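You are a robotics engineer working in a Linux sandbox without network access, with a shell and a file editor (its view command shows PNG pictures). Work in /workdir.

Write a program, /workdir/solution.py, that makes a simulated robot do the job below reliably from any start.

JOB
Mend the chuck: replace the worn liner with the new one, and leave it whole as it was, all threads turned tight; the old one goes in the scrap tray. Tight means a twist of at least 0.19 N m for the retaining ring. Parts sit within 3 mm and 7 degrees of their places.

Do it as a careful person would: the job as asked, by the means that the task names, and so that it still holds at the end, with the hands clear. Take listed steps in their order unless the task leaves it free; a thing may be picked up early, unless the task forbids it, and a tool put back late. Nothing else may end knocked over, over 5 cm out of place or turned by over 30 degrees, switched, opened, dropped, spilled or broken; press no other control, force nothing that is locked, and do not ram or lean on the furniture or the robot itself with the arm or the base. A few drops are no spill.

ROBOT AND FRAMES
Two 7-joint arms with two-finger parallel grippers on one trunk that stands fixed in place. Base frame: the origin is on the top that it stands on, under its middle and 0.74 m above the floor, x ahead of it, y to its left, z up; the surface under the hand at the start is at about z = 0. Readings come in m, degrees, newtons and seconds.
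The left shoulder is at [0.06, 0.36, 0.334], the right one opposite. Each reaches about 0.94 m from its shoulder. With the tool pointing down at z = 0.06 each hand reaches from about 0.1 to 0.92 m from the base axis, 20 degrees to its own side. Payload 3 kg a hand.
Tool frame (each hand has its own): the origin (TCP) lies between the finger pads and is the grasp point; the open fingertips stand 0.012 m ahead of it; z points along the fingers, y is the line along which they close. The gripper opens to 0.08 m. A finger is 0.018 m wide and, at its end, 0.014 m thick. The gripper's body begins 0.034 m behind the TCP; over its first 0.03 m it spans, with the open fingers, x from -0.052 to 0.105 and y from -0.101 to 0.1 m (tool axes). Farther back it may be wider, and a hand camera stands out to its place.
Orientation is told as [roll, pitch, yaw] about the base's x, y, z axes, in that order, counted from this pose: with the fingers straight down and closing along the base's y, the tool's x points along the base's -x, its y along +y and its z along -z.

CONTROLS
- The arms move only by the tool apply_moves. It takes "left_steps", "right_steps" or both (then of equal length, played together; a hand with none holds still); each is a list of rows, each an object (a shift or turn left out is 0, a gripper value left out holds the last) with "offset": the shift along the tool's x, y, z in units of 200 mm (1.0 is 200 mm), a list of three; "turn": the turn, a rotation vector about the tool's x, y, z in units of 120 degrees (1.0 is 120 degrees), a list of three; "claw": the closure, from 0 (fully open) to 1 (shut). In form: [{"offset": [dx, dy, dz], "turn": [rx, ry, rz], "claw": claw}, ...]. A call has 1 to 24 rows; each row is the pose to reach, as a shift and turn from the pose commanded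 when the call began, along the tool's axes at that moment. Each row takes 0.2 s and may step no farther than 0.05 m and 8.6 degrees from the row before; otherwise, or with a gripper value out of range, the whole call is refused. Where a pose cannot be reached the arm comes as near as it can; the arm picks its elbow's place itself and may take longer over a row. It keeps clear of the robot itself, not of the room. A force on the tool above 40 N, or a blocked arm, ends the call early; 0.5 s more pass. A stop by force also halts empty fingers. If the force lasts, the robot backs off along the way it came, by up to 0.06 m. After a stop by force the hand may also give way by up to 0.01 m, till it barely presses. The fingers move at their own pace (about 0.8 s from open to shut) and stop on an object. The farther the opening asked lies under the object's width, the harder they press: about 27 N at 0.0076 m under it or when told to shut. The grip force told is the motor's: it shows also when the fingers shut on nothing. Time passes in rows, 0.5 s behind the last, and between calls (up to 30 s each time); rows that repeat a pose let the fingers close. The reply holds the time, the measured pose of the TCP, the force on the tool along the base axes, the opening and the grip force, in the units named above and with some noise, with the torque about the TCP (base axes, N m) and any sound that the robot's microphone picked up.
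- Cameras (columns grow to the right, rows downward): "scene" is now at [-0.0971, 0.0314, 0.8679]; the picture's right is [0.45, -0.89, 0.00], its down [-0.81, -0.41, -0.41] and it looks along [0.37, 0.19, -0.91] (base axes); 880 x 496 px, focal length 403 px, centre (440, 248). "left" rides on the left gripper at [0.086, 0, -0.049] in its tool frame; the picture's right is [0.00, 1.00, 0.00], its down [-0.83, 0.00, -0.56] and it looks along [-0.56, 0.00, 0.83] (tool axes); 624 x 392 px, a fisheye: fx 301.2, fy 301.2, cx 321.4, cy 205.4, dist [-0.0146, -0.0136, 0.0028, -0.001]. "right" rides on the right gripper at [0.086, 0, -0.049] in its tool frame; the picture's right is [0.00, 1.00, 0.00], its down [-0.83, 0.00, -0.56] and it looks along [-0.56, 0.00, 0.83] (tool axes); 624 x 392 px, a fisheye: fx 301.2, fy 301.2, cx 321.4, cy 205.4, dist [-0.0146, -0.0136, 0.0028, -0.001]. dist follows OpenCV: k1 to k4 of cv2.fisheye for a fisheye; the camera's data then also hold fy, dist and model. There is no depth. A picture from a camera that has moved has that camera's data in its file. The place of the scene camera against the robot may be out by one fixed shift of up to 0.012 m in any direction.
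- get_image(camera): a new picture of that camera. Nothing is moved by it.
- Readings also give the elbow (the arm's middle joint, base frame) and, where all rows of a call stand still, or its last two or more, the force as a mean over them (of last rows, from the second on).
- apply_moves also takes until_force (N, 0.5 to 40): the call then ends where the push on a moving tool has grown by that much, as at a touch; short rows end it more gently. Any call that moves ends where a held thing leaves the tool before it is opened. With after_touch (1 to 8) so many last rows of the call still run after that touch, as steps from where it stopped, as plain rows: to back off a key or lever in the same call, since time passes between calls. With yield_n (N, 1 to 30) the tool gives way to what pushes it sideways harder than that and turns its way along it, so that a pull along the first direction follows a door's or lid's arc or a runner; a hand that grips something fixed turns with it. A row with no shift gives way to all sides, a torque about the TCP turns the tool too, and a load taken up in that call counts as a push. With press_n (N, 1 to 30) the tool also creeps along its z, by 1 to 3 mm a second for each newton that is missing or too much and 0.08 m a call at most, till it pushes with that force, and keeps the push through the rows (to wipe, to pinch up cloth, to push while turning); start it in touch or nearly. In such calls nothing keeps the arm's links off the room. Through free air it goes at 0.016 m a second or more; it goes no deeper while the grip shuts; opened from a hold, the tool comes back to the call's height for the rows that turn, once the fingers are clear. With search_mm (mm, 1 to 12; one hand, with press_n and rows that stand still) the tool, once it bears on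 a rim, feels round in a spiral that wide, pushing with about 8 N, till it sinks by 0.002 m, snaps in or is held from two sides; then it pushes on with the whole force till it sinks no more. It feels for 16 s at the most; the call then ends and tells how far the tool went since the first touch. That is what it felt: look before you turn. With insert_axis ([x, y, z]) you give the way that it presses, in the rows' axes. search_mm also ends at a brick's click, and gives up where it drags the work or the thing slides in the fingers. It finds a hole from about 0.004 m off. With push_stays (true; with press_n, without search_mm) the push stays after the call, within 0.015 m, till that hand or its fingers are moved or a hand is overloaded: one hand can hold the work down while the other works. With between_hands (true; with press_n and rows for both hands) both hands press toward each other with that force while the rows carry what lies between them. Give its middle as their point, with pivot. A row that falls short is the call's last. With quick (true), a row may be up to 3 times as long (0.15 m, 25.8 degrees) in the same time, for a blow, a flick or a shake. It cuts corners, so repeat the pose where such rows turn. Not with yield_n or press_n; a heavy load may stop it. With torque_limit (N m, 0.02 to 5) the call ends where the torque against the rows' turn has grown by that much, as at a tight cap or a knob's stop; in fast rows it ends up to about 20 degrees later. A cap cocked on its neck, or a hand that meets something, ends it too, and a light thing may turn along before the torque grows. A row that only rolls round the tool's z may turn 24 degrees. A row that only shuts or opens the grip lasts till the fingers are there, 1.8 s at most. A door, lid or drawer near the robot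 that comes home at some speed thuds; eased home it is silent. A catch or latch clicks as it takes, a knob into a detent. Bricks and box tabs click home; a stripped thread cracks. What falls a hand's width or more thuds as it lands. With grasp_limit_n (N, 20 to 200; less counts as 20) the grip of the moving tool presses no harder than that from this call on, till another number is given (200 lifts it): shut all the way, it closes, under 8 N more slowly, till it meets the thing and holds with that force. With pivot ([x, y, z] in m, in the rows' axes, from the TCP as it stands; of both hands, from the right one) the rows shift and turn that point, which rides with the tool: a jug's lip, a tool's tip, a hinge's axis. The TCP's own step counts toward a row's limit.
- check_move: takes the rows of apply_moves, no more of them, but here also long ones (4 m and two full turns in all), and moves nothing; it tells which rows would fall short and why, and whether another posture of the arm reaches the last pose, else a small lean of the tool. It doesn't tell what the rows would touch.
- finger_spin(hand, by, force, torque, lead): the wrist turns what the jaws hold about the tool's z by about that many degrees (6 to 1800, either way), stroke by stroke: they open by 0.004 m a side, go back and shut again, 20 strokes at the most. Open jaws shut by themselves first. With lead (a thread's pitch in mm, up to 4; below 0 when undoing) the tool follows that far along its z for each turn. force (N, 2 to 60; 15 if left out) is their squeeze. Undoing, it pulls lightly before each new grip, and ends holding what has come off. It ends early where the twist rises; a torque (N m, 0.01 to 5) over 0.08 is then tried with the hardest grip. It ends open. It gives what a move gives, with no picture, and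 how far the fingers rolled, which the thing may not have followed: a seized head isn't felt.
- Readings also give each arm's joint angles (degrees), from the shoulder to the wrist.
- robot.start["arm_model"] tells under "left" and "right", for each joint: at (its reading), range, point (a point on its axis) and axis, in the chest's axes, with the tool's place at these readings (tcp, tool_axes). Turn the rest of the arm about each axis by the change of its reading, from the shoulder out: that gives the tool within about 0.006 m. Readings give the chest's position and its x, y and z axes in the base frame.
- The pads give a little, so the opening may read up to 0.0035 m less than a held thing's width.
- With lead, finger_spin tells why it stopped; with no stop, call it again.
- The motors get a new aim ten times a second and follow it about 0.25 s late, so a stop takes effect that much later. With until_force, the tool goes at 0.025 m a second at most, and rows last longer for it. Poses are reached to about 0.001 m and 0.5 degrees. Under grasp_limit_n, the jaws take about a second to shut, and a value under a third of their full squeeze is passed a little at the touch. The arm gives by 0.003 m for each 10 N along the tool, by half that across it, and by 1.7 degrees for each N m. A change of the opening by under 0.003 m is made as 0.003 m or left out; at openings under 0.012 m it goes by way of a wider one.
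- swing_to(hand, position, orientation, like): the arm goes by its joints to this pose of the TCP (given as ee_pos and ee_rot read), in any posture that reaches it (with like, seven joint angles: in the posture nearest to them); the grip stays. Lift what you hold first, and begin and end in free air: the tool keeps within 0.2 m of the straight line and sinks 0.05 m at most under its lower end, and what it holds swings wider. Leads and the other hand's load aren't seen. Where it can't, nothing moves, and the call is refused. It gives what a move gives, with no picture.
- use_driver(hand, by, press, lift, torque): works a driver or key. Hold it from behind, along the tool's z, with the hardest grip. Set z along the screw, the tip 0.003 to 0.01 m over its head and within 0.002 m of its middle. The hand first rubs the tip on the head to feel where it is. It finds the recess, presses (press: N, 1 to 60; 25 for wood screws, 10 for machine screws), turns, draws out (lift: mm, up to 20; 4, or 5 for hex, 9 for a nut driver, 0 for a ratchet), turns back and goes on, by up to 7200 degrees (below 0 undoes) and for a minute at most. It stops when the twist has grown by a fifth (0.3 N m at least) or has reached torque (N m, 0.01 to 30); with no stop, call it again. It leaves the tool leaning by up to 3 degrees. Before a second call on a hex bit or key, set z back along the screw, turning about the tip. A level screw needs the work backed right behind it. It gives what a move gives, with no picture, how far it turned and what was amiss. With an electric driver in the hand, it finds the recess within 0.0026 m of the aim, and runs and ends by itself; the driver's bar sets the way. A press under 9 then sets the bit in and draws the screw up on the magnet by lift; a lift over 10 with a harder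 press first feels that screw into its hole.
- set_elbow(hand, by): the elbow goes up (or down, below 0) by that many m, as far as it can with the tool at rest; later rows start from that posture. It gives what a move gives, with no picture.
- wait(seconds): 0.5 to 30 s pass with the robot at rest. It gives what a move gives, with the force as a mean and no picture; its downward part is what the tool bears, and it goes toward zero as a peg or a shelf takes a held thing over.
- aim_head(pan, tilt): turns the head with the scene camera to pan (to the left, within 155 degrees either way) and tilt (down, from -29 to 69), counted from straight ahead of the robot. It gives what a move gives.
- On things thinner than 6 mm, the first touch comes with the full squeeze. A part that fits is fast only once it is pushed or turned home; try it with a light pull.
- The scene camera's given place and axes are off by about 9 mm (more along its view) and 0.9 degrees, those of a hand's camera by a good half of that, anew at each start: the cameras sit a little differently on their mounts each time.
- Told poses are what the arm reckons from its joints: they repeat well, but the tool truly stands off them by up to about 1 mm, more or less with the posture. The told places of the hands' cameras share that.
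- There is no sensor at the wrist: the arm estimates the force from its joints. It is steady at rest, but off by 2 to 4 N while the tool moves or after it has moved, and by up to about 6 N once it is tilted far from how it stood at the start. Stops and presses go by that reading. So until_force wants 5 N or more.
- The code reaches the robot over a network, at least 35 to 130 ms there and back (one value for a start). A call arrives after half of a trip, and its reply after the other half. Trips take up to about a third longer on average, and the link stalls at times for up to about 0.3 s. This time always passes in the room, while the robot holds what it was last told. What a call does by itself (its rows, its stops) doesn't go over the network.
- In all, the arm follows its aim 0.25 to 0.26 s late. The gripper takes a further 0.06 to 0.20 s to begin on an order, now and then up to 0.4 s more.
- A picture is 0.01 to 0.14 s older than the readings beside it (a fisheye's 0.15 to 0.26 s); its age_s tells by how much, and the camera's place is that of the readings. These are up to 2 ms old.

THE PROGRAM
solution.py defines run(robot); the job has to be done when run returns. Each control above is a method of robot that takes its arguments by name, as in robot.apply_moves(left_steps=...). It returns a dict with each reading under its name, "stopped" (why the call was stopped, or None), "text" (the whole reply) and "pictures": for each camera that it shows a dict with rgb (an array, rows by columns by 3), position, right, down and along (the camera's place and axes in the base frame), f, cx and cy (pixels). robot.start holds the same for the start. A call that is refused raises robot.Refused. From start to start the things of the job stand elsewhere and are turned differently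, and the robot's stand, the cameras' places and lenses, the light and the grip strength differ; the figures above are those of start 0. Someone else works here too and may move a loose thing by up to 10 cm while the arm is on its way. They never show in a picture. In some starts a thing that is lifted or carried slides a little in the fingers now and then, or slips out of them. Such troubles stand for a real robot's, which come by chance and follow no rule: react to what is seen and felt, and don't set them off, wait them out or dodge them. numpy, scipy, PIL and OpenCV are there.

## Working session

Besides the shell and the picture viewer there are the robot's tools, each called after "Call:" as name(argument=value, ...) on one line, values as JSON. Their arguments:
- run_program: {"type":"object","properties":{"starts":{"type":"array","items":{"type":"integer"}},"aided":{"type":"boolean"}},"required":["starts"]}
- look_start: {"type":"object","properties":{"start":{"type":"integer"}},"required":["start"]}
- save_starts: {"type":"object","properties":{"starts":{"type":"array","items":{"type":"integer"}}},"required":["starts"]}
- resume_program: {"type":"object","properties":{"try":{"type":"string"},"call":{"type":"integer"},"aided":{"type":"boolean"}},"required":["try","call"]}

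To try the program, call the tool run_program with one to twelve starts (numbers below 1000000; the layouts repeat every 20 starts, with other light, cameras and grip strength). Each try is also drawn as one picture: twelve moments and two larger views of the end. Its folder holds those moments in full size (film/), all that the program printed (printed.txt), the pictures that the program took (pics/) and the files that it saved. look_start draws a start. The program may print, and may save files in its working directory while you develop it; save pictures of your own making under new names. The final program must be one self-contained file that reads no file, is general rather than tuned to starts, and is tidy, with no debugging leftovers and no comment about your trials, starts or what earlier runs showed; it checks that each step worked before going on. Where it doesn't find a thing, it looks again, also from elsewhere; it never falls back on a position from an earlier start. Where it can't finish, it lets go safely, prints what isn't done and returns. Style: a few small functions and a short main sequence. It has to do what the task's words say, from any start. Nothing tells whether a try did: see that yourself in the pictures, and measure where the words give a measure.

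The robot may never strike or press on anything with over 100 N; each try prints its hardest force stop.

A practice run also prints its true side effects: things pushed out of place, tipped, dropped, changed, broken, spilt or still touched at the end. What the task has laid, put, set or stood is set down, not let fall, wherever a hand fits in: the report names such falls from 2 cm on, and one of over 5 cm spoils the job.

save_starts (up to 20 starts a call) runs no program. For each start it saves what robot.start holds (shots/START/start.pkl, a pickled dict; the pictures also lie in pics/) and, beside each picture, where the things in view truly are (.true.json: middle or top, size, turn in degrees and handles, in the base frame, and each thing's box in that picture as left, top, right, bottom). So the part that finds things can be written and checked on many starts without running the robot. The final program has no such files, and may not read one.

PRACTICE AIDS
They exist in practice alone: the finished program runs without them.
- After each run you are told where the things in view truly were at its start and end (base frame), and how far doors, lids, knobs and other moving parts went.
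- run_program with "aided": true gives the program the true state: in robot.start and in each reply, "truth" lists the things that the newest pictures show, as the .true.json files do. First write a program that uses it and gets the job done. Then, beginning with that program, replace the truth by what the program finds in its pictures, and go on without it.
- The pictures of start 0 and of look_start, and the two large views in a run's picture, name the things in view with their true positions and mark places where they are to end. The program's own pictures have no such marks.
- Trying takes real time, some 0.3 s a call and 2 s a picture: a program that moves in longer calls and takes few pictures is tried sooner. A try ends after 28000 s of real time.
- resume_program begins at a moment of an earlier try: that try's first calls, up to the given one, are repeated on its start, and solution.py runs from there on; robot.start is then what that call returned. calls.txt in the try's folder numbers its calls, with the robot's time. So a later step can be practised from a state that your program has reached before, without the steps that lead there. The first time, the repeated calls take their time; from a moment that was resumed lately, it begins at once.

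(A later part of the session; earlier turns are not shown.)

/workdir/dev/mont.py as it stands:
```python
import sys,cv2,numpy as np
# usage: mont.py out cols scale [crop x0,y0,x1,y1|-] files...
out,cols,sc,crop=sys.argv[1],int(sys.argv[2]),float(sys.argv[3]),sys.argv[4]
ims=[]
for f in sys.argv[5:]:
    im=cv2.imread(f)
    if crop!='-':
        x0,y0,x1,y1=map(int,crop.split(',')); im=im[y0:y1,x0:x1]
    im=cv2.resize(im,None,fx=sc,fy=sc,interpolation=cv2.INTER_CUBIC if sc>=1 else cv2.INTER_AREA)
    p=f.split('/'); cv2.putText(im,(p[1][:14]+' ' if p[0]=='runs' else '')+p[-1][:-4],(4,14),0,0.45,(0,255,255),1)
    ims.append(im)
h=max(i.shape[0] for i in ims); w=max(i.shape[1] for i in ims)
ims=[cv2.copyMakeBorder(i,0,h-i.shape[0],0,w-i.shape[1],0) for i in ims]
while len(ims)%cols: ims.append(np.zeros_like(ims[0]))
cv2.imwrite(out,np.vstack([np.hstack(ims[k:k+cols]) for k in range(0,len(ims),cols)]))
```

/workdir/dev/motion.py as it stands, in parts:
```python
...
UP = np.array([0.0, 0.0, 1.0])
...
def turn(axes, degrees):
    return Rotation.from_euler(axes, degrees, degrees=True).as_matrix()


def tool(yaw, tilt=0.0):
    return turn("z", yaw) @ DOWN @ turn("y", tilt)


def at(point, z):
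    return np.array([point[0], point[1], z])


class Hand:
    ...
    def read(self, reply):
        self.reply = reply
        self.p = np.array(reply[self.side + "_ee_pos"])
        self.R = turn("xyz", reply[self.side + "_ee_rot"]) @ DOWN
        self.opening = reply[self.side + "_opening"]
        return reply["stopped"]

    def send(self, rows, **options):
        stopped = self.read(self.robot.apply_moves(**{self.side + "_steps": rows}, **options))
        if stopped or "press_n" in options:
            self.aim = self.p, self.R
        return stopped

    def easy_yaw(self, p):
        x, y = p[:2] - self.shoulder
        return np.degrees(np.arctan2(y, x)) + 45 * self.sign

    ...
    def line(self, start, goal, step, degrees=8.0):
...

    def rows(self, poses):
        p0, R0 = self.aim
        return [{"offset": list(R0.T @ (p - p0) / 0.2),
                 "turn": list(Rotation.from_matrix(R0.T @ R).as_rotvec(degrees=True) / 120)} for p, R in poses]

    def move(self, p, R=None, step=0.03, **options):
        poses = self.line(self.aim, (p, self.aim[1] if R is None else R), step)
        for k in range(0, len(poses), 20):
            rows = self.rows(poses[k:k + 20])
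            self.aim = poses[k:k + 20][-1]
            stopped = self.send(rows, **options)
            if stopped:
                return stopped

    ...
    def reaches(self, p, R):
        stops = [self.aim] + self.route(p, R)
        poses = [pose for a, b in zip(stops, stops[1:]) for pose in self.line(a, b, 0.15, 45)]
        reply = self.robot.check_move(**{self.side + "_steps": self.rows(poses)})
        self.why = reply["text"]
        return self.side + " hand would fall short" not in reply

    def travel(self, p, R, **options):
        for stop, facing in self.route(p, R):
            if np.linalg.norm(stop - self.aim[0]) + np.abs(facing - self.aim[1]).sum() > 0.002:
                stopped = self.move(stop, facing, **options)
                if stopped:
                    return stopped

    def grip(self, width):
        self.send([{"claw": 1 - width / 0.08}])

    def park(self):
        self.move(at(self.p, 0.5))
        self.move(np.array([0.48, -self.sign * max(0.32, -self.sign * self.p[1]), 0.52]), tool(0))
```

```bash
cd /workdir && python3 dev/mont.py view/a.png 2 1 - shots/7/pics/000_scene.png shots/17/pics/000_scene.png shots/1/pics/000_scene.png shots/19/pics/000_scene.png && python3 - <<'E'
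import pickle,json,numpy as np
for s in range(20):
    st=pickle.load(open(f'shots/{s}/start.pkl','rb'))
    th={}
    for c in ('scene','left','right'):
        for t in json.load(open(f'shots/{s}/pics/000_{c}.true.json'))['things']: th[t['name']]=t
    g=lambda n:(th[n].get('centre') or th[n]['top'])[:2]+[th[n]['yaw']] if n in th else None
    print(s,'chuck',g('retaining ring'),'new',g('new liner'),'tray',g('scrap tray'),'leaf',g('leaflet'),'R',st['right_ee_pos'],'L',st['left_ee_pos'],st['head pan, tilt'])
print(st['arm_model']['right'])
E
```

```text
0 chuck [0.33, 0.06, -90.0] new [0.175, 0.049, 94.0] tray [0.304, 0.319, -53.0] leaf [0.555, 0.04, -97.0] R [0.4852, 0.0024, 0.3564] L [0.4245, 0.521, 0.3662] [26.6, 65.5]
1 chuck [0.18, -0.04, -90.0] new [0.231, -0.244, 7.0] tray [0.177, 0.135, -61.0] leaf [0.448, 0.053, -91.0] R [0.3946, -0.3305, 0.2814] L [0.6671, 0.1403, 0.3655] [-18.5, 67.8]
2 chuck [0.33, -0.09, -90.0] new [0.21, -0.113, -5.0] tray [0.31, 0.068, -114.0] leaf [0.584, 0.034, -76.0] R [0.5115, -0.3093, 0.2713] L [0.522, 0.1645, 0.332] [-8.3, 60.9]
3 chuck [0.28, -0.09, -90.0] new [0.184, -0.154, -124.0] tray [0.194, 0.07, -95.0] leaf [0.571, -0.133, -85.0] R [0.417, -0.4006, 0.3493] L [0.5705, 0.0734, 0.3163] [-7.4, 68.5]
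4 chuck [0.28, -0.04, -90.0] new [0.365, -0.089, 85.0] tray [0.185, 0.154, -77.0] leaf [0.551, 0.02, -93.0] R [0.4738, -0.2273, 0.2877] L [0.5261, 0.1707, 0.3457] [16.6, 68.6]
5 chuck [0.28, -0.14, -90.0] new [0.326, -0.04, 93.0] tray [0.13, -0.102, -103.0] leaf [0.526, -0.238, -109.0] R [0.4784, -0.4954, 0.3737] L [0.5769, 0.0286, 0.312] [-18.0, 64.4]
6 chuck [0.33, -0.09, -90.0] new [0.434, -0.053, 116.0] tray [0.238, 0.082, -52.0] leaf [0.627, -0.071, -85.0] R [0.5657, -0.2727, 0.3485] L [0.5831, 0.1452, 0.3591] [12.1, 66.1]
7 chuck [0.23, -0.09, -90.0] new [0.142, -0.226, 89.0] tray [0.255, 0.143, -114.0] leaf [0.456, -0.214, -86.0] R [0.4968, -0.3916, 0.3181] L [0.5844, 0.007, 0.3705] [-1.2, 69.0]
8 chuck [0.33, -0.09, -90.0] new [0.285, -0.236, 76.0] tray [0.222, 0.076, -70.0] leaf [0.584, -0.108, -105.0] R [0.5225, -0.3973, 0.3081] L [0.4828, 0.0496, 0.3725] [-2.2, 66.6]
9 chuck [0.33, -0.09, -90.0] new [0.411, -0.063, 45.0] tray [0.242, 0.145, -98.0] leaf [0.601, 0.005, -99.0] R [0.5548, -0.3201, 0.3093] L [0.5831, 0.2123, 0.332] [8.5, 65.2]
10 chuck [0.33, -0.14, -90.0] new [0.416, -0.13, -176.0] tray [0.332, 0.083, -65.0] leaf [0.579, -0.18, -90.0] R [0.4744, -0.3657, 0.2698] L [0.554, 0.0843, 0.3114] [-2.9, 63.0]
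11 chuck [0.33, 0.01, -90.0] new [0.312, -0.107, 104.0] tray [0.256, 0.267, -124.0] leaf [0.556, -0.019, -86.0] R [0.6332, -0.1896, 0.3218] L [0.5597, 0.2885, 0.2862] [22.5, 65.4]
12 chuck [0.33, 0.11, -90.0] new [0.29, -0.138, -110.0] tray [0.238, 0.217, -72.0] leaf [0.574, 0.129, -85.0] R [0.5513, -0.0955, 0.2882] L [0.475, 0.3594, 0.3564] [21.0, 59.0]
13 chuck [0.23, -0.04, -90.0] new [0.301, 0.033, 59.0] tray [0.209, 0.212, -73.0] leaf [0.497, -0.006, -105.0] R [0.5875, -0.1625, 0.2939] L [0.5775, 0.3393, 0.3622] [46.9, 68.8]
14 chuck [0.33, 0.01, -90.0] new [0.271, -0.155, 140.0] tray [0.204, 0.199, -53.0] leaf [0.582, 0.047, -79.0] R [0.653, -0.1719, 0.3381] L [0.5066, 0.2743, 0.3155] [7.8, 67.1]
15 chuck [0.33, -0.09, -90.0] new [0.222, -0.048, -31.0] tray [0.255, 0.159, -73.0] leaf [0.59, 0.003, -98.0] R [0.5465, -0.2181, 0.3348] L [0.5314, 0.1752, 0.2733] [9.9, 66.7]
16 chuck [0.33, 0.01, -90.0] new [0.39, 0.084, 18.0] tray [0.277, 0.239, -123.0] leaf [0.552, -0.006, -97.0] R [0.5783, -0.0775, 0.3518] L [0.4631, 0.3094, 0.3635] [3.7, 65.9]
17 chuck [0.23, 0.01, -90.0] new [0.133, -0.25, -10.0] tray [0.221, 0.216, -102.0] leaf [0.479, -0.013, -70.0] R [0.5754, -0.2038, 0.349] L [0.5791, 0.2183, 0.2848] [-15.4, 70.0]
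18 chuck [0.33, 0.06, -90.0] new [0.281, 0.149, 7.0] tray [0.322, 0.281, -72.0] leaf [0.584, -0.074, -83.0] R [0.5566, -0.0194, 0.3554] L [0.4515, 0.4976, 0.3472] [26.6, 62.4]
19 chuck [0.28, -0.09, -90.0] new [0.215, -0.297, 53.0] tray [0.155, 0.015, -104.0] leaf [0.521, -0.054, -99.0] R [0.4704, -0.46, 0.3086] L [0.5559, -0.065, 0.3137] [-8.9, 59.7]
{'at': [-14.97, -20.11, 1.23, 143.68, 0.5, 56.44, -14.08], 'range': [[-164.0, 164.0], [-99.0, 99.0], [-164.0, 164.0], [6.0, 174.0], [-164.0, 164.0], [-33.0, 179.0], [-209.0, 119.0]], 'point': [[0.06, -0.36, 0.0], [0.06, -0.36, 0.0], [-0.045, -0.3319, 0.2968], [0.0303, -0.3502, 0.3251], [0.385, -0.4386, 0.1815], [0.385, -0.4386, 0.1815], [0.4704, -0.46, 0.0745]], 'axis': [[0.0, 0.0, 1.0], [0.2583, 0.9661, 0.0], [-0.3322, 0.0888, 0.939], [0.2388, 0.971, -0.0074], [0.8081, -0.2029, -0.553], [0.2434, 0.9699, -0.0002], [-0.0002, -0.0001, -1.0]], 'slides': [False, False, False, False, False, False, False], 'tcp': [0.4703, -0.46, -0.0255], 'tool_axes': [[-1.0, 0.0001, 0.0002], [0.0001, 1.0, -0.0001], [-0.0002, -0.0001, -1.0]]}
```

View /workdir/view/a.png

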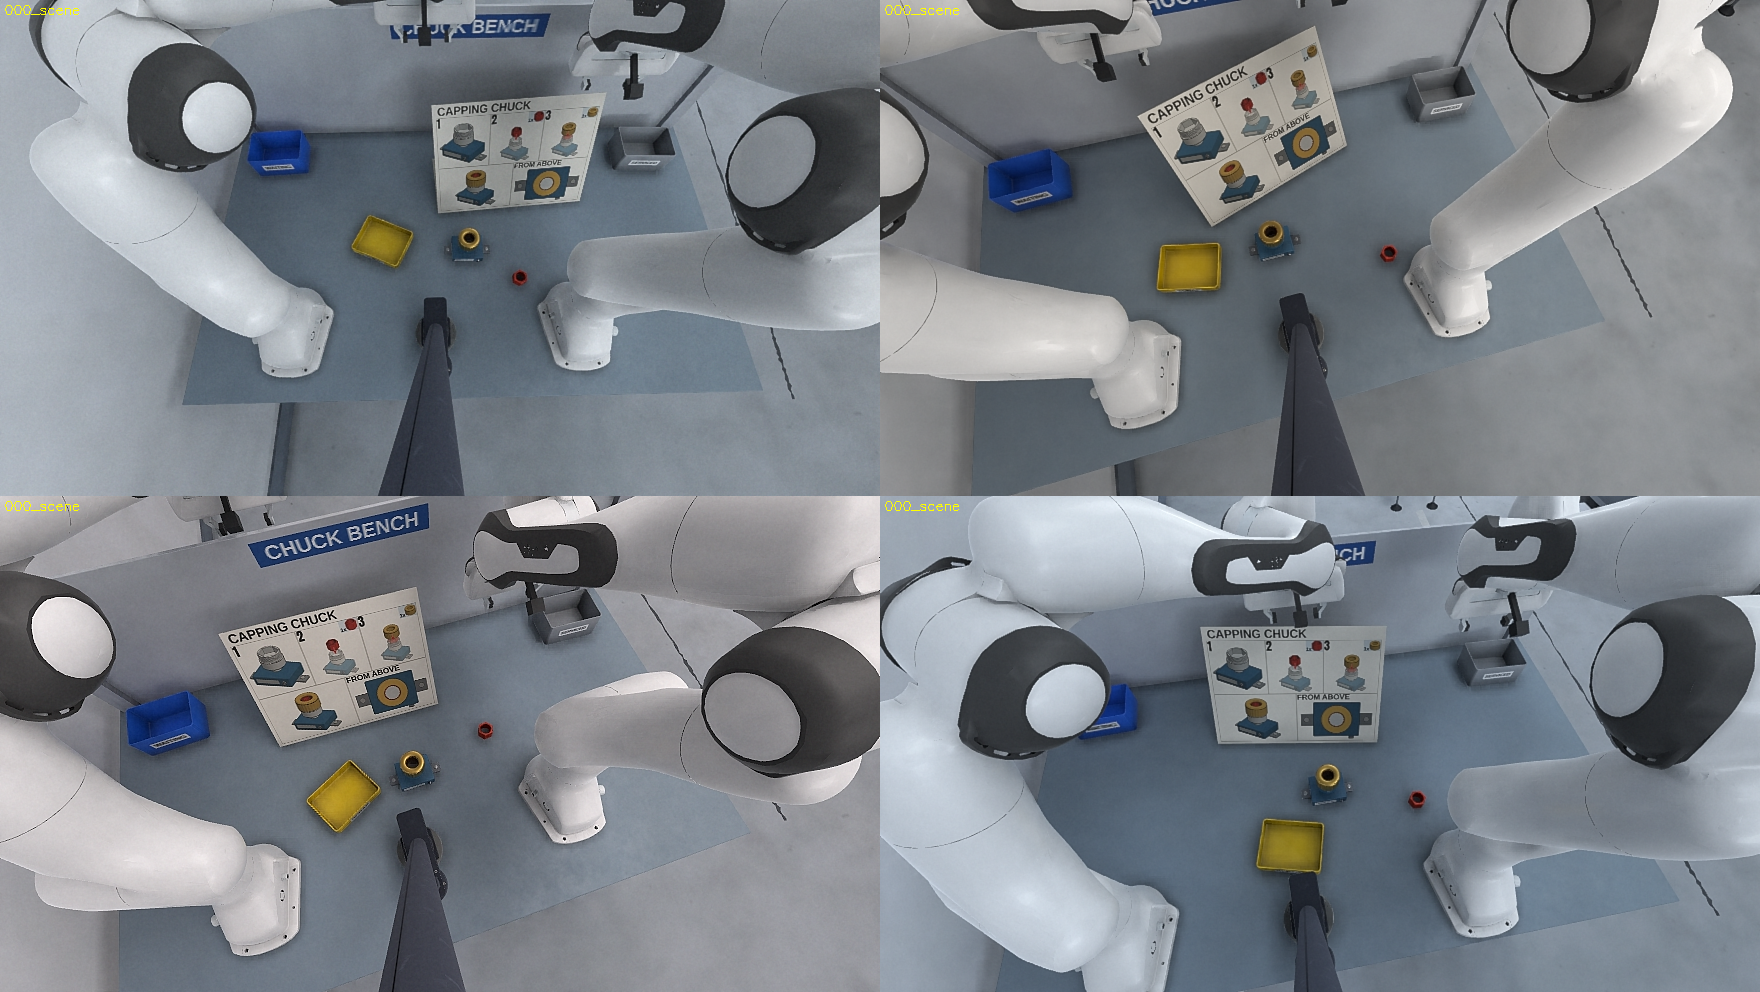

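```bash
cd /workdir && cat > dev/e12.py <<'E'
def truth(r, name):
    return [x for x in r['truth'] if x['name'] == name][0]
def run(robot):
    right, left = Hand(robot, 'right'), Hand(robot, 'left')
    n = truth(robot.start, 'new liner'); c = truth(robot.start, 'retaining ring')['centre']; t = [x for x in robot.start['truth'] if x['name'] == 'scrap tray'][0]
    t = t.get('centre') or t['top']
    left.park(); right.park()
    for h in (right, left):
        via = np.array([0.28, -0.08, 0.2])
        print(h.move(at(via, 0.5)), h.move(via), h.p, h.reply[h.side+'_elbow'])
        for name, p in (('liner', at(n['centre'], 0.025)), ('tray', at(t, 0.033))):
            if h is left and name != 'liner': continue
            print(h.side, name, np.round(p[:2], 3), 'r %.3f' % np.linalg.norm(p[:2] - h.shoulder))
            whys = {}
            for tilt in ((0, 15, -15, 30, -30, 45, -45, 60, -60) if name == 'liner' else (0,)):
                res = ''
                for rel in range(-165, 166, 30):
                    R = tool(h.easy_yaw(p) + h.sign * rel, tilt)
                    stops = [h.aim, (at(via, 0.15), R), (at(p, 0.07), R), (p, R)]
                    poses = [pose for a, b in zip(stops, stops[1:]) for pose in h.line(a, b, 0.1, 30)]
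                    reply = robot.check_move(**{h.side + '_steps': h.rows(poses)})
                    ok = h.side + " hand would fall short" not in reply
                    w = reply['text']
                    res += '#' if ok else ('o' if 'another posture' in w and 'no other' not in w else '.')
                    if not ok: whys[res[-1]] = w
                print('    tilt %3d' % tilt, res)
            for k, w in whys.items(): print(k, w[:420])
        h.move(via); h.move(at(via, 0.5), tool(0)); h.move(np.array([0.48, -h.sign * 0.36, 0.52]))
E
cat dev/motion.py dev/e12.py > solution.py
```

```text
(no output)
```

Call:
run_program(starts=[17,7], aided=true)

```text
start 17: the program ran to its end; ended at 53 s after 242 calls; force stops 0; side effects: none; picture: runs/018_start17/film.png
truly, at the start (base frame, m): new liner middle [0.133, -0.25, 0.013], turned -10.0 degrees; retaining ring middle [0.23, 0.01, 0.077], turned -90.0 degrees; worn liner middle [0.23, 0.01, 0.073], turned -90.0 degrees; scrap tray top [0.221, 0.216, 0.004], turned -102.0 degrees; leaflet middle [0.479, -0.013, 0.133], turned -70.0 degrees; waiting bin middle [0.54, 0.56, 0.038], turned -87.0 degrees
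truly, at the end (base frame, m): new liner middle [0.133, -0.25, 0.013], turned -10.0 degrees; retaining ring middle [0.23, 0.01, 0.077], turned -90.0 degrees; worn liner middle [0.23, 0.01, 0.073], turned -90.0 degrees; scrap tray top [0.221, 0.216, 0.004], turned -102.0 degrees
None None [ 0.2801 -0.08    0.1997] [-0.0208, -0.337, 0.6499]
right liner [ 0.133 -0.25 ] r 0.132
    tilt   0 ............
    tilt  15 ............
    tilt -15 ............
    tilt  30 ............
    tilt -30 ..........o.
    tilt  45 ............
    tilt -45 .........ooo
    tilt  60 ...o#o......
    tilt -60 .........ooo
. right hand would fall short: row 11, 12 (row 11: the arm would meet the robot's body; short by 0.029 m and 0.0 degrees; no clear posture reaches the last pose from here)
o right hand would fall short: row 8, 9, 10, 11, 12, 13, 14, 15 (row 8: the arm would meet the robot's body; short by 0.001 m and 52.0 degrees; another posture of the arm reaches the last pose)
right tray [0.221 0.216] r 0.598
    tilt   0 ########oooo
o right hand would fall short: row 13, 14, 15, 16 (row 13: the arm would meet the robot's body; short by 0.005 m and 74.0 degrees; another posture of the arm reaches the last pose)
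None None [ 0.2797 -0.0802  0.2001] [0.1109, 0.2811, 0.647]
left liner [ 0.133 -0.25 ] r 0.614
    tilt   0 ............
    tilt  15 ............
    tilt -15 ............
    tilt  30 ............
    tilt -30 .....##.....
    tilt  45 ............
    tilt -45 .....##.....
    tilt  60 #..........o
    tilt -60 .....##.....
. left hand would fall short: row 4, 5, 6, 7, 8, 9, 10, 11, 12, 13, 14, 15, 16, 17, 18, 19 (row 4: the arm would meet the robot's body; short by 0.004 m and 7.0 degrees; no clear posture reaches the last pose from here)
o left hand would fall short: row 11, 12, 13, 14, 15, 16, 17, 18, 19 (row 11: the arm would meet the other arm; short by 0.007 m and 10.0 degrees; another posture of the arm reaches the last pose)

start 7: the program ran to its end; ended at 53 s after 242 calls; force stops 0; side effects: none; picture: runs/018_start7/film.png
truly, at the start (base frame, m): new liner middle [0.142, -0.226, 0.013], turned 89.0 degrees; retaining ring middle [0.23, -0.09, 0.077], turned -90.0 degrees; worn liner middle [0.23, -0.09, 0.073], turned -90.0 degrees; scrap tray top [0.255, 0.143, 0.004], turned -114.0 degrees; leaflet middle [0.456, -0.214, 0.133], turned -86.0 degrees; serviced bin middle [0.532, -0.63, 0.038], turned -92.0 degrees
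truly, at the end (base frame, m): new liner middle [0.142, -0.226, 0.013], turned 89.0 degrees; retaining ring middle [0.23, -0.09, 0.077], turned -90.0 degrees; worn liner middle [0.23, -0.09, 0.073], turned -90.0 degrees; scrap tray top [0.255, 0.143, 0.004], turned -114.0 degrees
None None [ 0.2789 -0.0807  0.1993] [-0.05, -0.316, 0.638]
right liner [ 0.142 -0.226] r 0.157
    tilt   0 .........oo.
    tilt  15 ............
    tilt -15 .........ooo
    tilt  30 ............
    tilt -30 .........ooo
    tilt  45 ...###o.....
    tilt -45 o........ooo
    tilt  60 ..o###o.....
    tilt -60 o.......oooo
. right hand would fall short: row 10, 11 (row 10: the arm would meet the robot's body; short by 0.045 m and 0.0 degrees; no clear posture reaches the last pose from here)
o right hand would fall short: row 8, 9, 10, 11, 12, 13, 14, 15 (row 8: the arm would meet the robot's body; short by 0.001 m and 51.0 degrees; another posture of the arm reaches the last pose)
right tray [0.255 0.143] r 0.539
    tilt   0 ########oooo
o right hand would fall short: row 13, 14, 15, 16 (row 13: the arm would meet the robot's body; short by 0.004 m and 70.0 degrees; another posture of the arm reaches the last pose)
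None None [ 0.2804 -0.0803  0.1999] [0.1082, 0.2802, 0.647]
left liner [ 0.142 -0.226] r 0.592
    tilt   0 ....o.......
    tilt  15 ............
    tilt -15 ....###.....
    tilt  30 .#........o.
    tilt -30 ....####....
    tilt  45 ##........oo
    tilt -45 ....####....
    tilt  60 ##.........o
    tilt -60 .....###....
. left hand would fall short: row 4, 5, 6, 7, 8, 9, 10, 11, 12, 13, 14, 15, 16, 17, 18, 19 (row 4: the arm would meet the robot's body; short by 0.005 m and 9.0 degrees; no clear posture reaches the last pose from here)
o left hand would fall short: row 11, 12, 13, 14, 15, 16, 17, 18, 19 (row 11: the arm would meet the other arm; short by 0.006 m and 10.0 degrees; another posture of the arm reaches the last pose)
```

```bash
cd /workdir
python3 - <<'E'
s=open('dev/motion.py').read()
old=s[s.index("    def rows(self, poses):"):s.index("    def move(self")]
new='''    def rows(self, poses):
        p0, R0 = self.aim
        rows, last = [], np.zeros(3)
        for p, R in poses:
            short = Rotation.from_matrix(R0.T @ R).as_rotvec(degrees=True)
            long = short * (1 - 360 / max(np.linalg.norm(short), 1e-6))
            last = min(short, long, key=lambda way: np.linalg.norm(way - last))
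            rows.append({"offset": list(R0.T @ (p - p0) / 0.2), "turn": list(last / 120)})
        return rows

'''
open('dev/motion.py','w').write(s.replace(old,new))
E
cat > dev/e13.py <<'E'
K = {}
def see(robot, cam='right'):
    r = robot.get_image(camera=cam)
    for x in r['truth']:
        p = np.array(x.get('centre') or x['top'])
        old = K.get(x['name'])
        if old is not None and np.linalg.norm(p[:2] - old['p'][:2]) > 0.004 and x['name'] not in MOVED: print('!! moved', x['name'], old['p'], p, 't', T[0].reply['t'], 'hand', T[0].p)
        MOVED.discard(x['name'])
        K[x['name']] = dict(x, p=p)
MOVED = set(); T = []
def box(x, y, z):
    return np.stack(np.meshgrid(*[np.linspace(a, b, int((b - a) / 0.012) + 2) for a, b in (x, y, z)]), -1).reshape(-1, 3)
def hand_points(width):
    f = np.vstack([box((-.009, .009), (width / 2, width / 2 + .014), (-.012, .012)), box((-.012, .012), (width / 2, width / 2 + .028), (-.037, -.012))])
    return np.vstack([f, f * [1, -1, 1], box((-.028, .028), (-.102, .102), (-.1, -.034)), box((-.053, .108), (-.017, .017), (-.087, -.046))])
def gap(X, skip=()):
    d = []
    def cyl(c, r, h): d.append(np.maximum(np.linalg.norm(X[:, :2] - c[:2], axis=1) - r, X[:, 2] - h).min())
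    cyl(K['chuck'], 0.065, 0.03); cyl(K['chuck'], 0.028, 0.09)
    for n in ('new liner', 'retaining ring'):
        if n not in skip: cyl(K[n]['p'], 0.028, 0.029)
    t = K['scrap tray']; L = (X - at(t['p'], 0)) @ turn('z', t['yaw'])
    d.append(np.max(np.abs(L) - [0.07, 0.055, 0.028], axis=1).min())
    l = K['leaflet']; L = (X - at(l['p'], 0)) @ turn('z', l['yaw'])
    d.append(((-0.0965 - L[:, 1]) * 0.89 + L[:, 2] * 0.454).min())
    return min(d)
def best_yaw(h, p, yaws, width, skip):
    c = [(min(gap(p + hand_points(width) @ tool(y).T, skip), 0.025) - 1e-4 * abs((y - h.easy_yaw(p) + 180) % 360 - 180), y) for y in yaws]
    return max(c)
def events(h, tag, stopped=None):
    snd = [l for l in h.reply['text'].split('\n') if 'sound' in l.lower() or 'thud' in l.lower()]
    if stopped or snd: print(tag, 'stop:', (stopped or '')[:60], snd, 'op', h.opening, 'z', h.p[2], 't', h.reply['t'])
def carry(h, name, p, R, z):
    for q, F in ((at(h.aim[0], z), h.aim[1]), (at(p, z), R), (p, R)):
        s = h.move(q, F, step=0.02); events(h, 'carry ' + name, s)
        if s or h.opening < 0.015:
            h.robot.wait(seconds=2); h.grip(0.08); h.move(at(h.p, 0.16)); MOVED.add(name); see(h.robot); see(h.robot, 'scene'); x = K[name]
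            print('!! SLIPPED', name, 'hand', h.p, 'now', x['centre'], x['tilt'], x['foot_top_z']); raise Trouble
    MOVED.add(name); see(h.robot); x = K[name]
    print('  held', name, np.round(h.R.T @ (x['p'] - h.p) * 1000, 1), 'tilt', x['tilt'], 'op', h.opening)
    MOVED.add(name)
def lay(h, name, width):
    s = h.move(h.aim[0] - UP * 0.03, step=0.003, until_force=5); z = h.p[2]
    h.grip(width); h.move(at(h.p, 0.14)); see(h.robot); x = K[name]
    print('  laid', name, 'z', z, x['centre'], x['tilt'])
def pick(h, name, yaws, z, width):
    for k in range(4):
        p = at(K[name]['p'], z); g, y = best_yaw(h, p, yaws(), width, (name,))
        h.travel(at(p, 0.14), tool(y)); see(h.robot)
        if np.linalg.norm(K[name]['p'][:2] - p[:2]) < 0.002: break
    if not h.reaches(p, tool(y)): print('!! unreachable', name, p); raise Trouble
    h.grip(width); h.move(at(p, z + 0.035)); see(h.robot); s = h.move(p, step=0.005, until_force=8); h.grip(0)
    print('  picked', name, 'gap %.3f' % g, s, 'op', h.opening)
def fit(h, name):
    s = h.move(h.aim[0] - UP * 0.035, step=0.003, until_force=5); z = h.p[2]
    s = h.send([{}] * 2, press_n=6, search_mm=3); print('  fit', name, z, '->', h.p[2], (s or '')[:50])
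def run(robot):
    h, left = Hand(robot, 'right'), Hand(robot, 'left'); T.append(h)
    left.park(); h.park(); see(robot, 'scene')
    try: job(robot, h)
    except Trouble: pass
    h.move(at(h.p, 0.3))
def job(robot, h):
    c = K['chuck'] = K['retaining ring']['p'].copy(); e = h.easy_yaw(c)
    h.travel(at(c, 0.14), tool(e - 90)); see(robot)
    for k in range(10):
        h.move(at(c, 0.079 + 0.001 * k), tool(e - 90)); h.grip(0)
        h.move(at(c, 0.080 + 0.001 * k), tool(e + 90))
        if not h.move(h.aim[0] + UP * 0.008, step=0.002, until_force=8): break
        h.move(at(c, 0.080 + 0.001 * k), tool(e + 90)); h.grip(0.07)
    print('strokes', k + 1)
    spots = [np.array([x, y, 0.0175]) for x in np.arange(0.16, 0.42, 0.02) for y in np.arange(-0.25, 0.25, 0.02) if np.hypot(x - 0.06, y + 0.36) > 0.29]
    spot = min(spots, key=lambda p: np.linalg.norm(p - c) - 5 * min(gap(p[None], ('retaining ring',)), 0.065))
    g, y = best_yaw(h, spot, range(0, 360, 15), 0.075, ('retaining ring',)); print('spot', spot, 'gap %.3f' % g)
    carry(h, 'retaining ring', at(spot, 0.035), tool(y), 0.12); lay(h, 'retaining ring', 0.075)
    y = min(range(-360, 360, 60), key=lambda y: abs(y - e))
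    h.travel(at(c, 0.14), tool(y)); h.grip(0.05); h.move(at(c, 0.0885), step=0.01); h.grip(0)
    events(h, 'pull', h.move(at(c, 0.11), step=0.004, until_force=20))
    carry(h, 'worn liner', at(K['scrap tray']['p'], 0.075), tool(h.easy_yaw(K['scrap tray']['p'])), 0.115)
    h.move(at(K['scrap tray']['p'], 0.05)); lay(h, 'worn liner', 0.05)
    pick(h, 'new liner', lambda: K['new liner']['yaw'] + 30 + np.arange(0, 360, 60), 0.029, 0.055)
    carry(h, 'new liner', at(c, 0.112), tool(y), 0.118); fit(h, 'new liner'); lay(h, 'new liner', 0.05)
    pick(h, 'retaining ring', lambda: range(0, 360, 15), 0.0175, 0.075)
    carry(h, 'retaining ring', at(c, 0.112), tool(e), 0.12); fit(h, 'retaining ring')
    h.grip(0.07); h.move(at(c, 0.085))
    for k in range(3):
        r = robot.finger_spin(hand='right', by=1500, lead=2, torque=0.35, force=25); s = h.read(r); h.aim = h.p, h.R
        print('  spin', r['fingers rolled'], r['strokes'], (s or '')[:50], h.p[2])
        if s: break
    h.grip(0.08); h.move(at(c, 0.14)); see(robot); print('end', K['retaining ring']['foot_top_z'], K['retaining ring']['yaw'])
E
cat dev/motion.py dev/e13.py > solution.py
```

```text
(no output)
```

Call:
run_program(starts=[0,2,4,5], aided=true)

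```text
start 0: the program ran to its end; ended at 189 s after 110 calls; force stops 0; side effects: none; picture: runs/019_start0/film.png
truly, at the start (base frame, m): new liner middle [0.175, 0.049, 0.013], turned 94.0 degrees; retaining ring middle [0.33, 0.06, 0.077], turned -90.0 degrees; worn liner middle [0.33, 0.06, 0.073], turned -90.0 degrees; scrap tray top [0.304, 0.319, 0.004], turned -53.0 degrees; leaflet middle [0.555, 0.04, 0.133], turned -97.0 degrees; waiting bin middle [0.64, 0.61, 0.038], turned -87.0 degrees; scrap tray middle [0.304, 0.319, 0.014], turned -53.0 degrees
truly, at the end (base frame, m): new liner middle [0.33, 0.06, 0.073], turned 91.0 degrees; retaining ring middle [0.376, 0.163, 0.015], turned 162.0 degrees; worn liner middle [0.305, 0.319, 0.017], turned -95.0 degrees; scrap tray top [0.304, 0.319, 0.004], turned -53.0 degrees; leaflet middle [0.555, 0.04, 0.133], turned -97.0 degrees; scrap tray middle [0.304, 0.319, 0.014], turned -53.0 degrees
strokes 6
spot [0.4    0.17   0.0175] gap 0.013
  held retaining ring [0.9 0.8 2.1] tilt 0 op 0.055
  laid retaining ring z 0.017 [0.4, 0.17, 0.015] 0
  held worn liner [ 1.3 -0.2 15.4] tilt 0 op 0.0232
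  laid worn liner z 0.0328 [0.305, 0.319, 0.017] 0
  picked new liner gap 0.025 None op 0.0234
  held new liner [-2.  -0.2 15.5] tilt 1 op 0.0234
  fit new liner 0.102 -> 0.089 stopped in row 2 (right hand): it sank and bears a
  laid new liner z 0.089 [0.33, 0.06, 0.073] 0
  picked retaining ring gap 0.013 None op 0.055
carry retaining ring stop: stopped in row 10 (right hand): the held thing left the tool [] op 0.0 z 0.1201 t 181.7
!! SLIPPED retaining ring hand [0.3383 0.0731 0.1598] now [0.376, 0.163, 0.015] 180 [0.0, 0.029]

start 2: the program ran to its end; ended at 153 s after 87 calls; force stops 0; side effects: none; picture: runs/019_start2/film.png
truly, at the start (base frame, m): new liner middle [0.21, -0.113, 0.013], turned -5.0 degrees; retaining ring middle [0.33, -0.09, 0.077], turned -90.0 degrees; worn liner middle [0.33, -0.09, 0.073], turned -90.0 degrees; scrap tray top [0.31, 0.068, 0.004], turned -114.0 degrees; leaflet middle [0.584, 0.034, 0.133], turned -76.0 degrees; scrap tray middle [0.31, 0.068, 0.014], turned -114.0 degrees; serviced bin middle [0.632, -0.63, 0.038], turned -92.0 degrees; waiting bin middle [0.64, 0.46, 0.038], turned -87.0 degrees
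truly, at the end (base frame, m): new liner middle [0.21, -0.113, 0.013], turned -5.0 degrees; retaining ring middle [0.38, -0.21, 0.015], turned 0.0 degrees; worn liner middle [0.311, 0.068, 0.017], turned -45.0 degrees; scrap tray top [0.31, 0.068, 0.004], turned -114.0 degrees; scrap tray middle [0.31, 0.068, 0.014], turned -114.0 degrees
strokes 7
spot [ 0.38   -0.21    0.0175] gap 0.023
  held retaining ring [-0.5  0.6  2.6] tilt 0 op 0.0558
  laid retaining ring z 0.0169 [0.38, -0.21, 0.015] 0
  held worn liner [ 0.8 -0.2 15.6] tilt 1 op 0.0234
  laid worn liner z 0.0323 [0.311, 0.068, 0.017] 0
!! unreachable new liner [ 0.21  -0.113  0.029]

start 4: the program ran to its end; ended at 145 s after 81 calls; force stops 4, the hardest at 44 N; side effects: none; picture: runs/019_start4/film.png
truly, at the start (base frame, m): new liner middle [0.365, -0.089, 0.013], turned 85.0 degrees; retaining ring middle [0.28, -0.04, 0.077], turned -90.0 degrees; worn liner middle [0.28, -0.04, 0.073], turned -90.0 degrees; scrap tray top [0.185, 0.154, 0.004], turned -77.0 degrees; leaflet middle [0.551, 0.02, 0.133], turned -93.0 degrees
truly, at the end (base frame, m): new liner middle [0.365, -0.089, 0.013], turned 85.0 degrees; retaining ring middle [0.279, -0.171, 0.015], turned -12.0 degrees; worn liner middle [0.28, -0.04, 0.073], turned -90.0 degrees; scrap tray top [0.185, 0.154, 0.004], turned -77.0 degrees; leaflet middle [0.551, 0.02, 0.133], turned -93.0 degrees; scrap tray middle [0.185, 0.154, 0.014], turned -77.0 degrees
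strokes 7
spot [ 0.28   -0.17    0.0175] gap 0.025
  held retaining ring [ 0.3 -0.3  3. ] tilt 0 op 0.0548
  laid retaining ring z 0.0678 [0.279, -0.171, 0.015] 0
pull stop: stopped in row 3 (right hand): the force on the tool changed [] op 0.0496 z 0.052 t 136.8
carry worn liner stop: stopped in row 2 (right hand): the force on the tool passed  [] op 0.0496 z 0.0521 t 138.1
!! SLIPPED worn liner hand [ 0.2797 -0.0396  0.1599] now [0.28, -0.04, 0.073] 0 [0.06, 0.086]

start 5: the program ran to its end; ended at 251 s after 123 calls; force stops 1, the hardest at 40 N; side effects: none; picture: runs/019_start5/film.png
truly, at the start (base frame, m): new liner middle [0.326, -0.04, 0.013], turned 93.0 degrees; retaining ring middle [0.28, -0.14, 0.077], turned -90.0 degrees; worn liner middle [0.28, -0.14, 0.073], turned -90.0 degrees; scrap tray top [0.13, -0.102, 0.004], turned -103.0 degrees; leaflet middle [0.526, -0.238, 0.133], turned -109.0 degrees; serviced bin middle [0.582, -0.68, 0.038], turned -92.0 degrees
truly, at the end (base frame, m): new liner middle [0.28, -0.14, 0.073], turned 30.0 degrees; retaining ring middle [0.28, -0.14, 0.081], turned -25.0 degrees; worn liner middle [0.13, -0.102, 0.017], turned -31.0 degrees; scrap tray top [0.13, -0.102, 0.004], turned -103.0 degrees; scrap tray middle [0.13, -0.102, 0.014], turned -103.0 degrees; leaflet middle [0.526, -0.238, 0.133], turned -109.0 degrees
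strokes 7
spot [ 0.4    -0.09    0.0175] gap 0.012
  held retaining ring [-0.6  0.2  2.7] tilt 0 op 0.055
  laid retaining ring z 0.0173 [0.4, -0.09, 0.015] 0
  held worn liner [ 0.6  0.2 14.9] tilt 0 op 0.0235
  laid worn liner z 0.0322 [0.13, -0.102, 0.017] 0
  picked new liner gap 0.000 None op 0.0235
  held new liner [ 1.4 -0.2 17.3] tilt 1 op 0.0233
  fit new liner 0.1021 -> 0.0901 stopped in row 2 (right hand): it sank and bears a
  laid new liner z 0.0901 [0.28, -0.14, 0.073] 0
  picked retaining ring gap 0.012 None op 0.055
  held retaining ring [ 1.  -0.1  3.2] tilt 0 op 0.055
  fit retaining ring 0.0856 -> 0.087 
  spin 374.0 4 the force on the tool passed its limit at 40 N (th 0.0851
end [0.066, 0.095] -25.0
```

```bash
cd /workdir && ls runs/019_start4 runs/019_start4/film && sed -n '55,81p' runs/019_start4/calls.txt | cut -c1-220; sed -n '115,125p' runs/019_start5/calls.txt | cut -c1-300
```

```text
runs/019_start4:
calls.txt
film
film.png
pics
printed.txt
solution.py

runs/019_start4/film:
00_0s.png
01_7s.png
02_21s.png
03_38s.png
04_54s.png
05_70s.png
06_79s.png
07_96s.png
08_111s.png
09_125s.png
10_142s.png
11_145s.png
55 106.6 s apply_moves
56 111.1 s apply_moves
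57 112.3 s apply_moves
58 114.0 s apply_moves
59 118.6 s apply_moves
60 119.8 s apply_moves
61 121.1 s apply_moves
62 122.2 s apply_moves
63 125.3 s apply_moves
64 126.6 s apply_moves
65 126.7 s get_image
66 128.3 s apply_moves
67 129.4 s apply_moves
68 130.5 s apply_moves
69 130.6 s get_image
70 132.4 s apply_moves
71 133.4 s apply_moves
72 134.7 s apply_moves
73 135.7 s apply_moves
74 136.8 s apply_moves
75 138.1 s apply_moves
76 139.3 s wait
77 141.8 s apply_moves
78 143.5 s apply_moves
79 143.5 s get_image
80 143.6 s get_image
81 145.2 s apply_moves
115 198.4 s apply_moves
116 215.4 s apply_moves
117 216.4 s apply_moves
118 217.2 s apply_moves
119 246.4 s finger_spin
120 248.0 s apply_moves
121 249.1 s apply_moves
122 249.2 s get_image
123 251.0 s apply_moves
```

View /workdir/runs/019_start4/film.png

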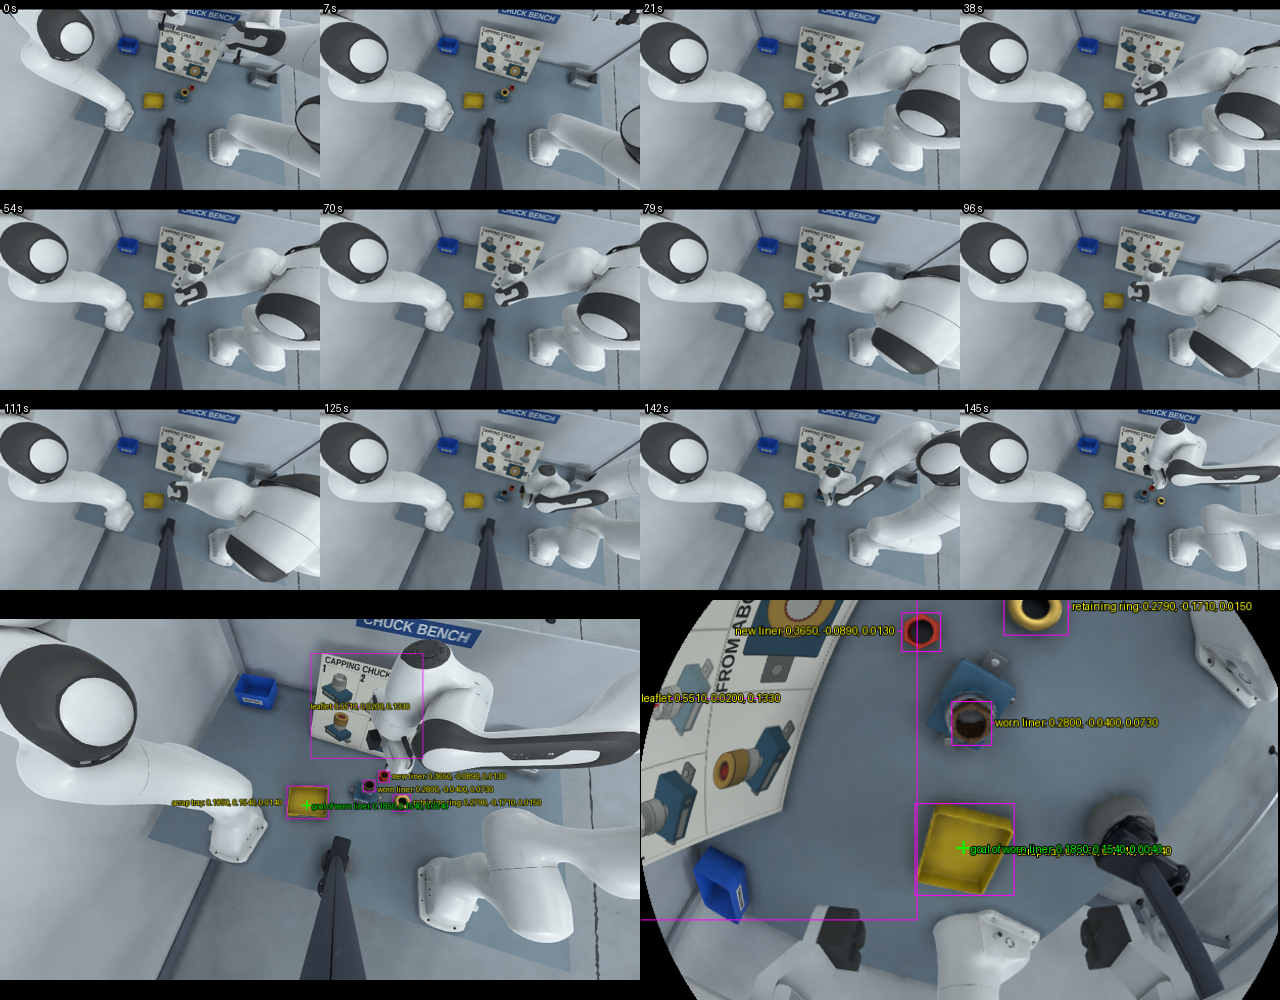

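```bash
cd /workdir && cat > dev/e14.py <<'E'
def show(h, tag):
    r = h.reply
    print(tag, 't', r['t'], 'err', np.round((h.p - h.aim[0]) * 1000, 1), 'rot %.1f' % np.degrees(Rotation.from_matrix(h.R.T @ h.aim[1]).magnitude()), r['right_joint angles'], r['right_elbow'], [l for l in r['text'].split('\n') if not l.startswith(('left_', 'right_', 'chest', 'head', 't:'))])
def roll(h, deg, step=22):
    n = int(abs(deg) / step) + 1
    h.aim = h.aim[0], h.aim[1] @ turn('z', deg)
    h.send([{'turn': [0, 0, deg * k / n / 120]} for k in range(1, n + 1)])
def run(robot):
    h, left = Hand(robot, 'right'), Hand(robot, 'left')
    left.park(); h.park(); show(h, 'park')
    c = np.array([0.28, -0.04, 0.125]); e = h.easy_yaw(c)
    h.travel(c, tool(e - 90)); show(h, 'there')
    for k in range(3):
        h.move(c, tool(e + 90)); show(h, 'A+'); h.move(c, tool(e - 90)); show(h, 'A-')
    h.read(robot.set_elbow(hand='right', by=0.2)); show(h, 'elbow')
    for k in range(3):
        roll(h, -180); show(h, 'B+'); roll(h, 180); show(h, 'B-')
    h.read(robot.set_elbow(hand='right', by=0.2)); show(h, 'elbow')
    h.move(c, tool(e)); show(h, 'mid')
    h.move(np.array([0.14, -0.24, 0.125])); show(h, 'short')
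    h.move(c); show(h, 'back')
E
cat dev/motion.py dev/e14.py > solution.py
```

```text
(no output)
```

Call:
run_program(starts=[4], aided=true)

```text
start 4: the program ran to its end; ended at 71 s after 29 calls; force stops 0; side effects: none; picture: runs/020_start4/film.png
truly, at the start (base frame, m): new liner middle [0.365, -0.089, 0.013], turned 85.0 degrees; retaining ring middle [0.28, -0.04, 0.077], turned -90.0 degrees; worn liner middle [0.28, -0.04, 0.073], turned -90.0 degrees; scrap tray top [0.185, 0.154, 0.004], turned -77.0 degrees; leaflet middle [0.551, 0.02, 0.133], turned -93.0 degrees
truly, at the end (base frame, m): new liner middle [0.365, -0.089, 0.013], turned 85.0 degrees; retaining ring middle [0.28, -0.04, 0.077], turned -90.0 degrees; worn liner middle [0.28, -0.04, 0.073], turned -90.0 degrees; scrap tray top [0.185, 0.154, 0.004], turned -77.0 degrees; scrap tray middle [0.185, 0.154, 0.014], turned -77.0 degrees; leaflet middle [0.551, 0.02, 0.133], turned -93.0 degrees
joints allow a turn about the tool's z of: [300.0, -70.0]"]
A- t 48.2 err [-0.1 -0.3 -0.1] rot 0.2 [-19.6, -6.8, 78.5, 158.1, 16.5, 24.3, 33.4] [0.067, -0.2768, 0.6501] ["right joints allow a turn about the tool's z of: [120.0, -250.0]"]
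elbow t 49.1 err [-0.1 -0.3 -0.1] rot 0.1 [-19.5, -6.8, 78.5, 158.1, 16.5, 24.3, 33.3] [0.067, -0.2768, 0.6501] ['right hand out of reach, approached as far as the arm can: row 1']
B+ t 51.6 err [ 0.  -0.4  0.5] rot 0.4 [4.5, -2.9, 52.1, 158.4, 5.4, 23.5, -139.3] [0.0891, -0.2921, 0.6519] ["right joints allow a turn about the tool's z of: [300.0, -70.0]"]
B- t 53.9 err [-0.5 -0.3  0.3] rot 0.2 [-18.0, -6.7, 77.0, 158.2, 16.2, 24.2, 33.8] [0.067, -0.278, 0.6497] ["right joints allow a turn about the tool's z of: [120.0, -250.0]"]
B+ t 56.3 err [-0.4 -0.4 -0.2] rot 0.3 [5.1, -2.7, 51.5, 158.4, 5.0, 23.6, -138.7] [0.091, -0.2919, 0.652] ["right joints allow a turn about the tool's z of: [300.0, -70.0]"]
B- t 58.8 err [ 0.4 -0.4  0. ] rot 0.2 [-19.0, -6.4, 77.7, 158.0, 15.1, 24.2, 34.4] [0.069, -0.278, 0.6499] ["right joints allow a turn about the tool's z of: [120.0, -250.0]"]
B+ t 61.2 err [ 0.3 -0.4 -0.3] rot 0.5 [5.5, -2.5, 51.1, 158.4, 5.4, 23.4, -139.4] [0.092, -0.293, 0.6521] ["right joints allow a turn about the tool's z of: [300.0, -70.0]"]
B- t 63.5 err [ 0.1 -0.5  0.2] rot 0.5 [-18.2, -6.4, 76.9, 158.1, 15.4, 24.3, 34.6] [0.069, -0.2779, 0.6499] ["right joints allow a turn about the tool's z of: [120.0, -250.0]"]
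elbow t 64.4 err [-0.1 -0.4  0.2] rot 0.1 [-18.0, -6.3, 76.8, 158.1, 15.3, 24.2, 34.1] [0.0699, -0.279, 0.65] ['right hand out of reach, approached as far as the arm can: row 1']
mid t 67.4 err [ 0.4 -0.1  0. ] rot 0.3 [-4.4, -3.2, 61.3, 158.2, 6.9, 23.8, -50.0] [0.0881, -0.2901, 0.6522] ["right joints allow a turn about the tool's z of: [210.0, -160.0]"]
short t 69.7 err [66.7 94.4 -0.4] rot 0.1 [-0.6, -80.3, 88.0, 173.8, 86.9, 80.6, -94.6] [-0.25, -0.274, 0.3901] ['right hand out of reach, approached as far as the arm can: row 5 (row 5: joint 4 at its end (1 is at the shoulder); short by 0.007 m and 0.0 degrees)', "right joints allow a turn about the tool's z of: [210.0, -110.0]"]
back t 71.2 err [-10.  -15.   -0.1] rot 0.2 [-23.5, -71.7, 90.7, 154.2, 82.3, 73.4, -96.9] [-0.182, -0.165, 0.4328] ["right hand out of reach, approached as far as the arm can: row 5 (row 5: the arm would meet the robot's body; short by 0.025 m and 0.0 degrees)", "right joints allow a turn about the tool's z of: [0.0, -110.0]"]
```

```bash
cd /workdir && head -8 runs/020_start4/printed.txt | cut -c1-200
```

```text
park t 7.1 err [ 0.  -0.3  0.2] rot 0.1 [-10.5, -24.6, 12.2, 115.6, 5.1, 88.5, 0.5] [0.0062, -0.3318, 0.6549] ["right joints allow a turn about the tool's z of: [180.0, -220.0]"]
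there t 13.6 err [ 0.1 -0.1  0.3] rot 0.3 [-22.7, -9.0, 82.6, 157.6, 21.3, 25.5, 30.1] [0.0548, -0.269, 0.6479] ["right joints allow a turn about the tool's z of: [120.0, -250.0]"]
A+ t 19.3 err [ 0.1  0.3 -0.5] rot 0.3 [2.8, -2.6, 53.9, 158.4, 4.9, 23.3, -138.6] [0.0913, -0.2918, 0.6518] ["right joints allow a turn about the tool's z of: [300.0, -70.0]"]
A- t 25.1 err [ 0.3 -0.3 -0.3] rot 0.5 [-21.3, -7.7, 80.6, 157.9, 18.2, 24.6, 32.5] [0.063, -0.274, 0.6489] ["right joints allow a turn about the tool's z of: [120.0, -250.0]"]
A+ t 30.8 err [-0.1  0.  -0.4] rot 0.4 [3.7, -2.7, 52.9, 158.5, 5.2, 23.0, -138.9] [0.09, -0.292, 0.6519] ["right joints allow a turn about the tool's z of: [300.0, -70.0]"]
A- t 36.6 err [ 0.  -0.6  0. ] rot 0.2 [-19.8, -7.4, 79.0, 158.0, 17.8, 24.6, 32.5] [0.064, -0.2751, 0.649] ["right joints allow a turn about the tool's z of: [120.0, -250.0]"]
A+ t 42.5 err [ 0.2  0.3 -0.3] rot 0.3 [4.0, -2.6, 52.6, 158.3, 5.5, 23.4, -139.2] [0.0911, -0.2921, 0.6519] ["right joints allow a turn about the tool's z of: [300.0, -70.0]"]
A- t 48.2 err [-0.1 -0.3 -0.1] rot 0.2 [-19.6, -6.8, 78.5, 158.1, 16.5, 24.3, 33.4] [0.067, -0.2768, 0.6501] ["right joints allow a turn about the tool's z of: [120.0, -250.0]"]
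```

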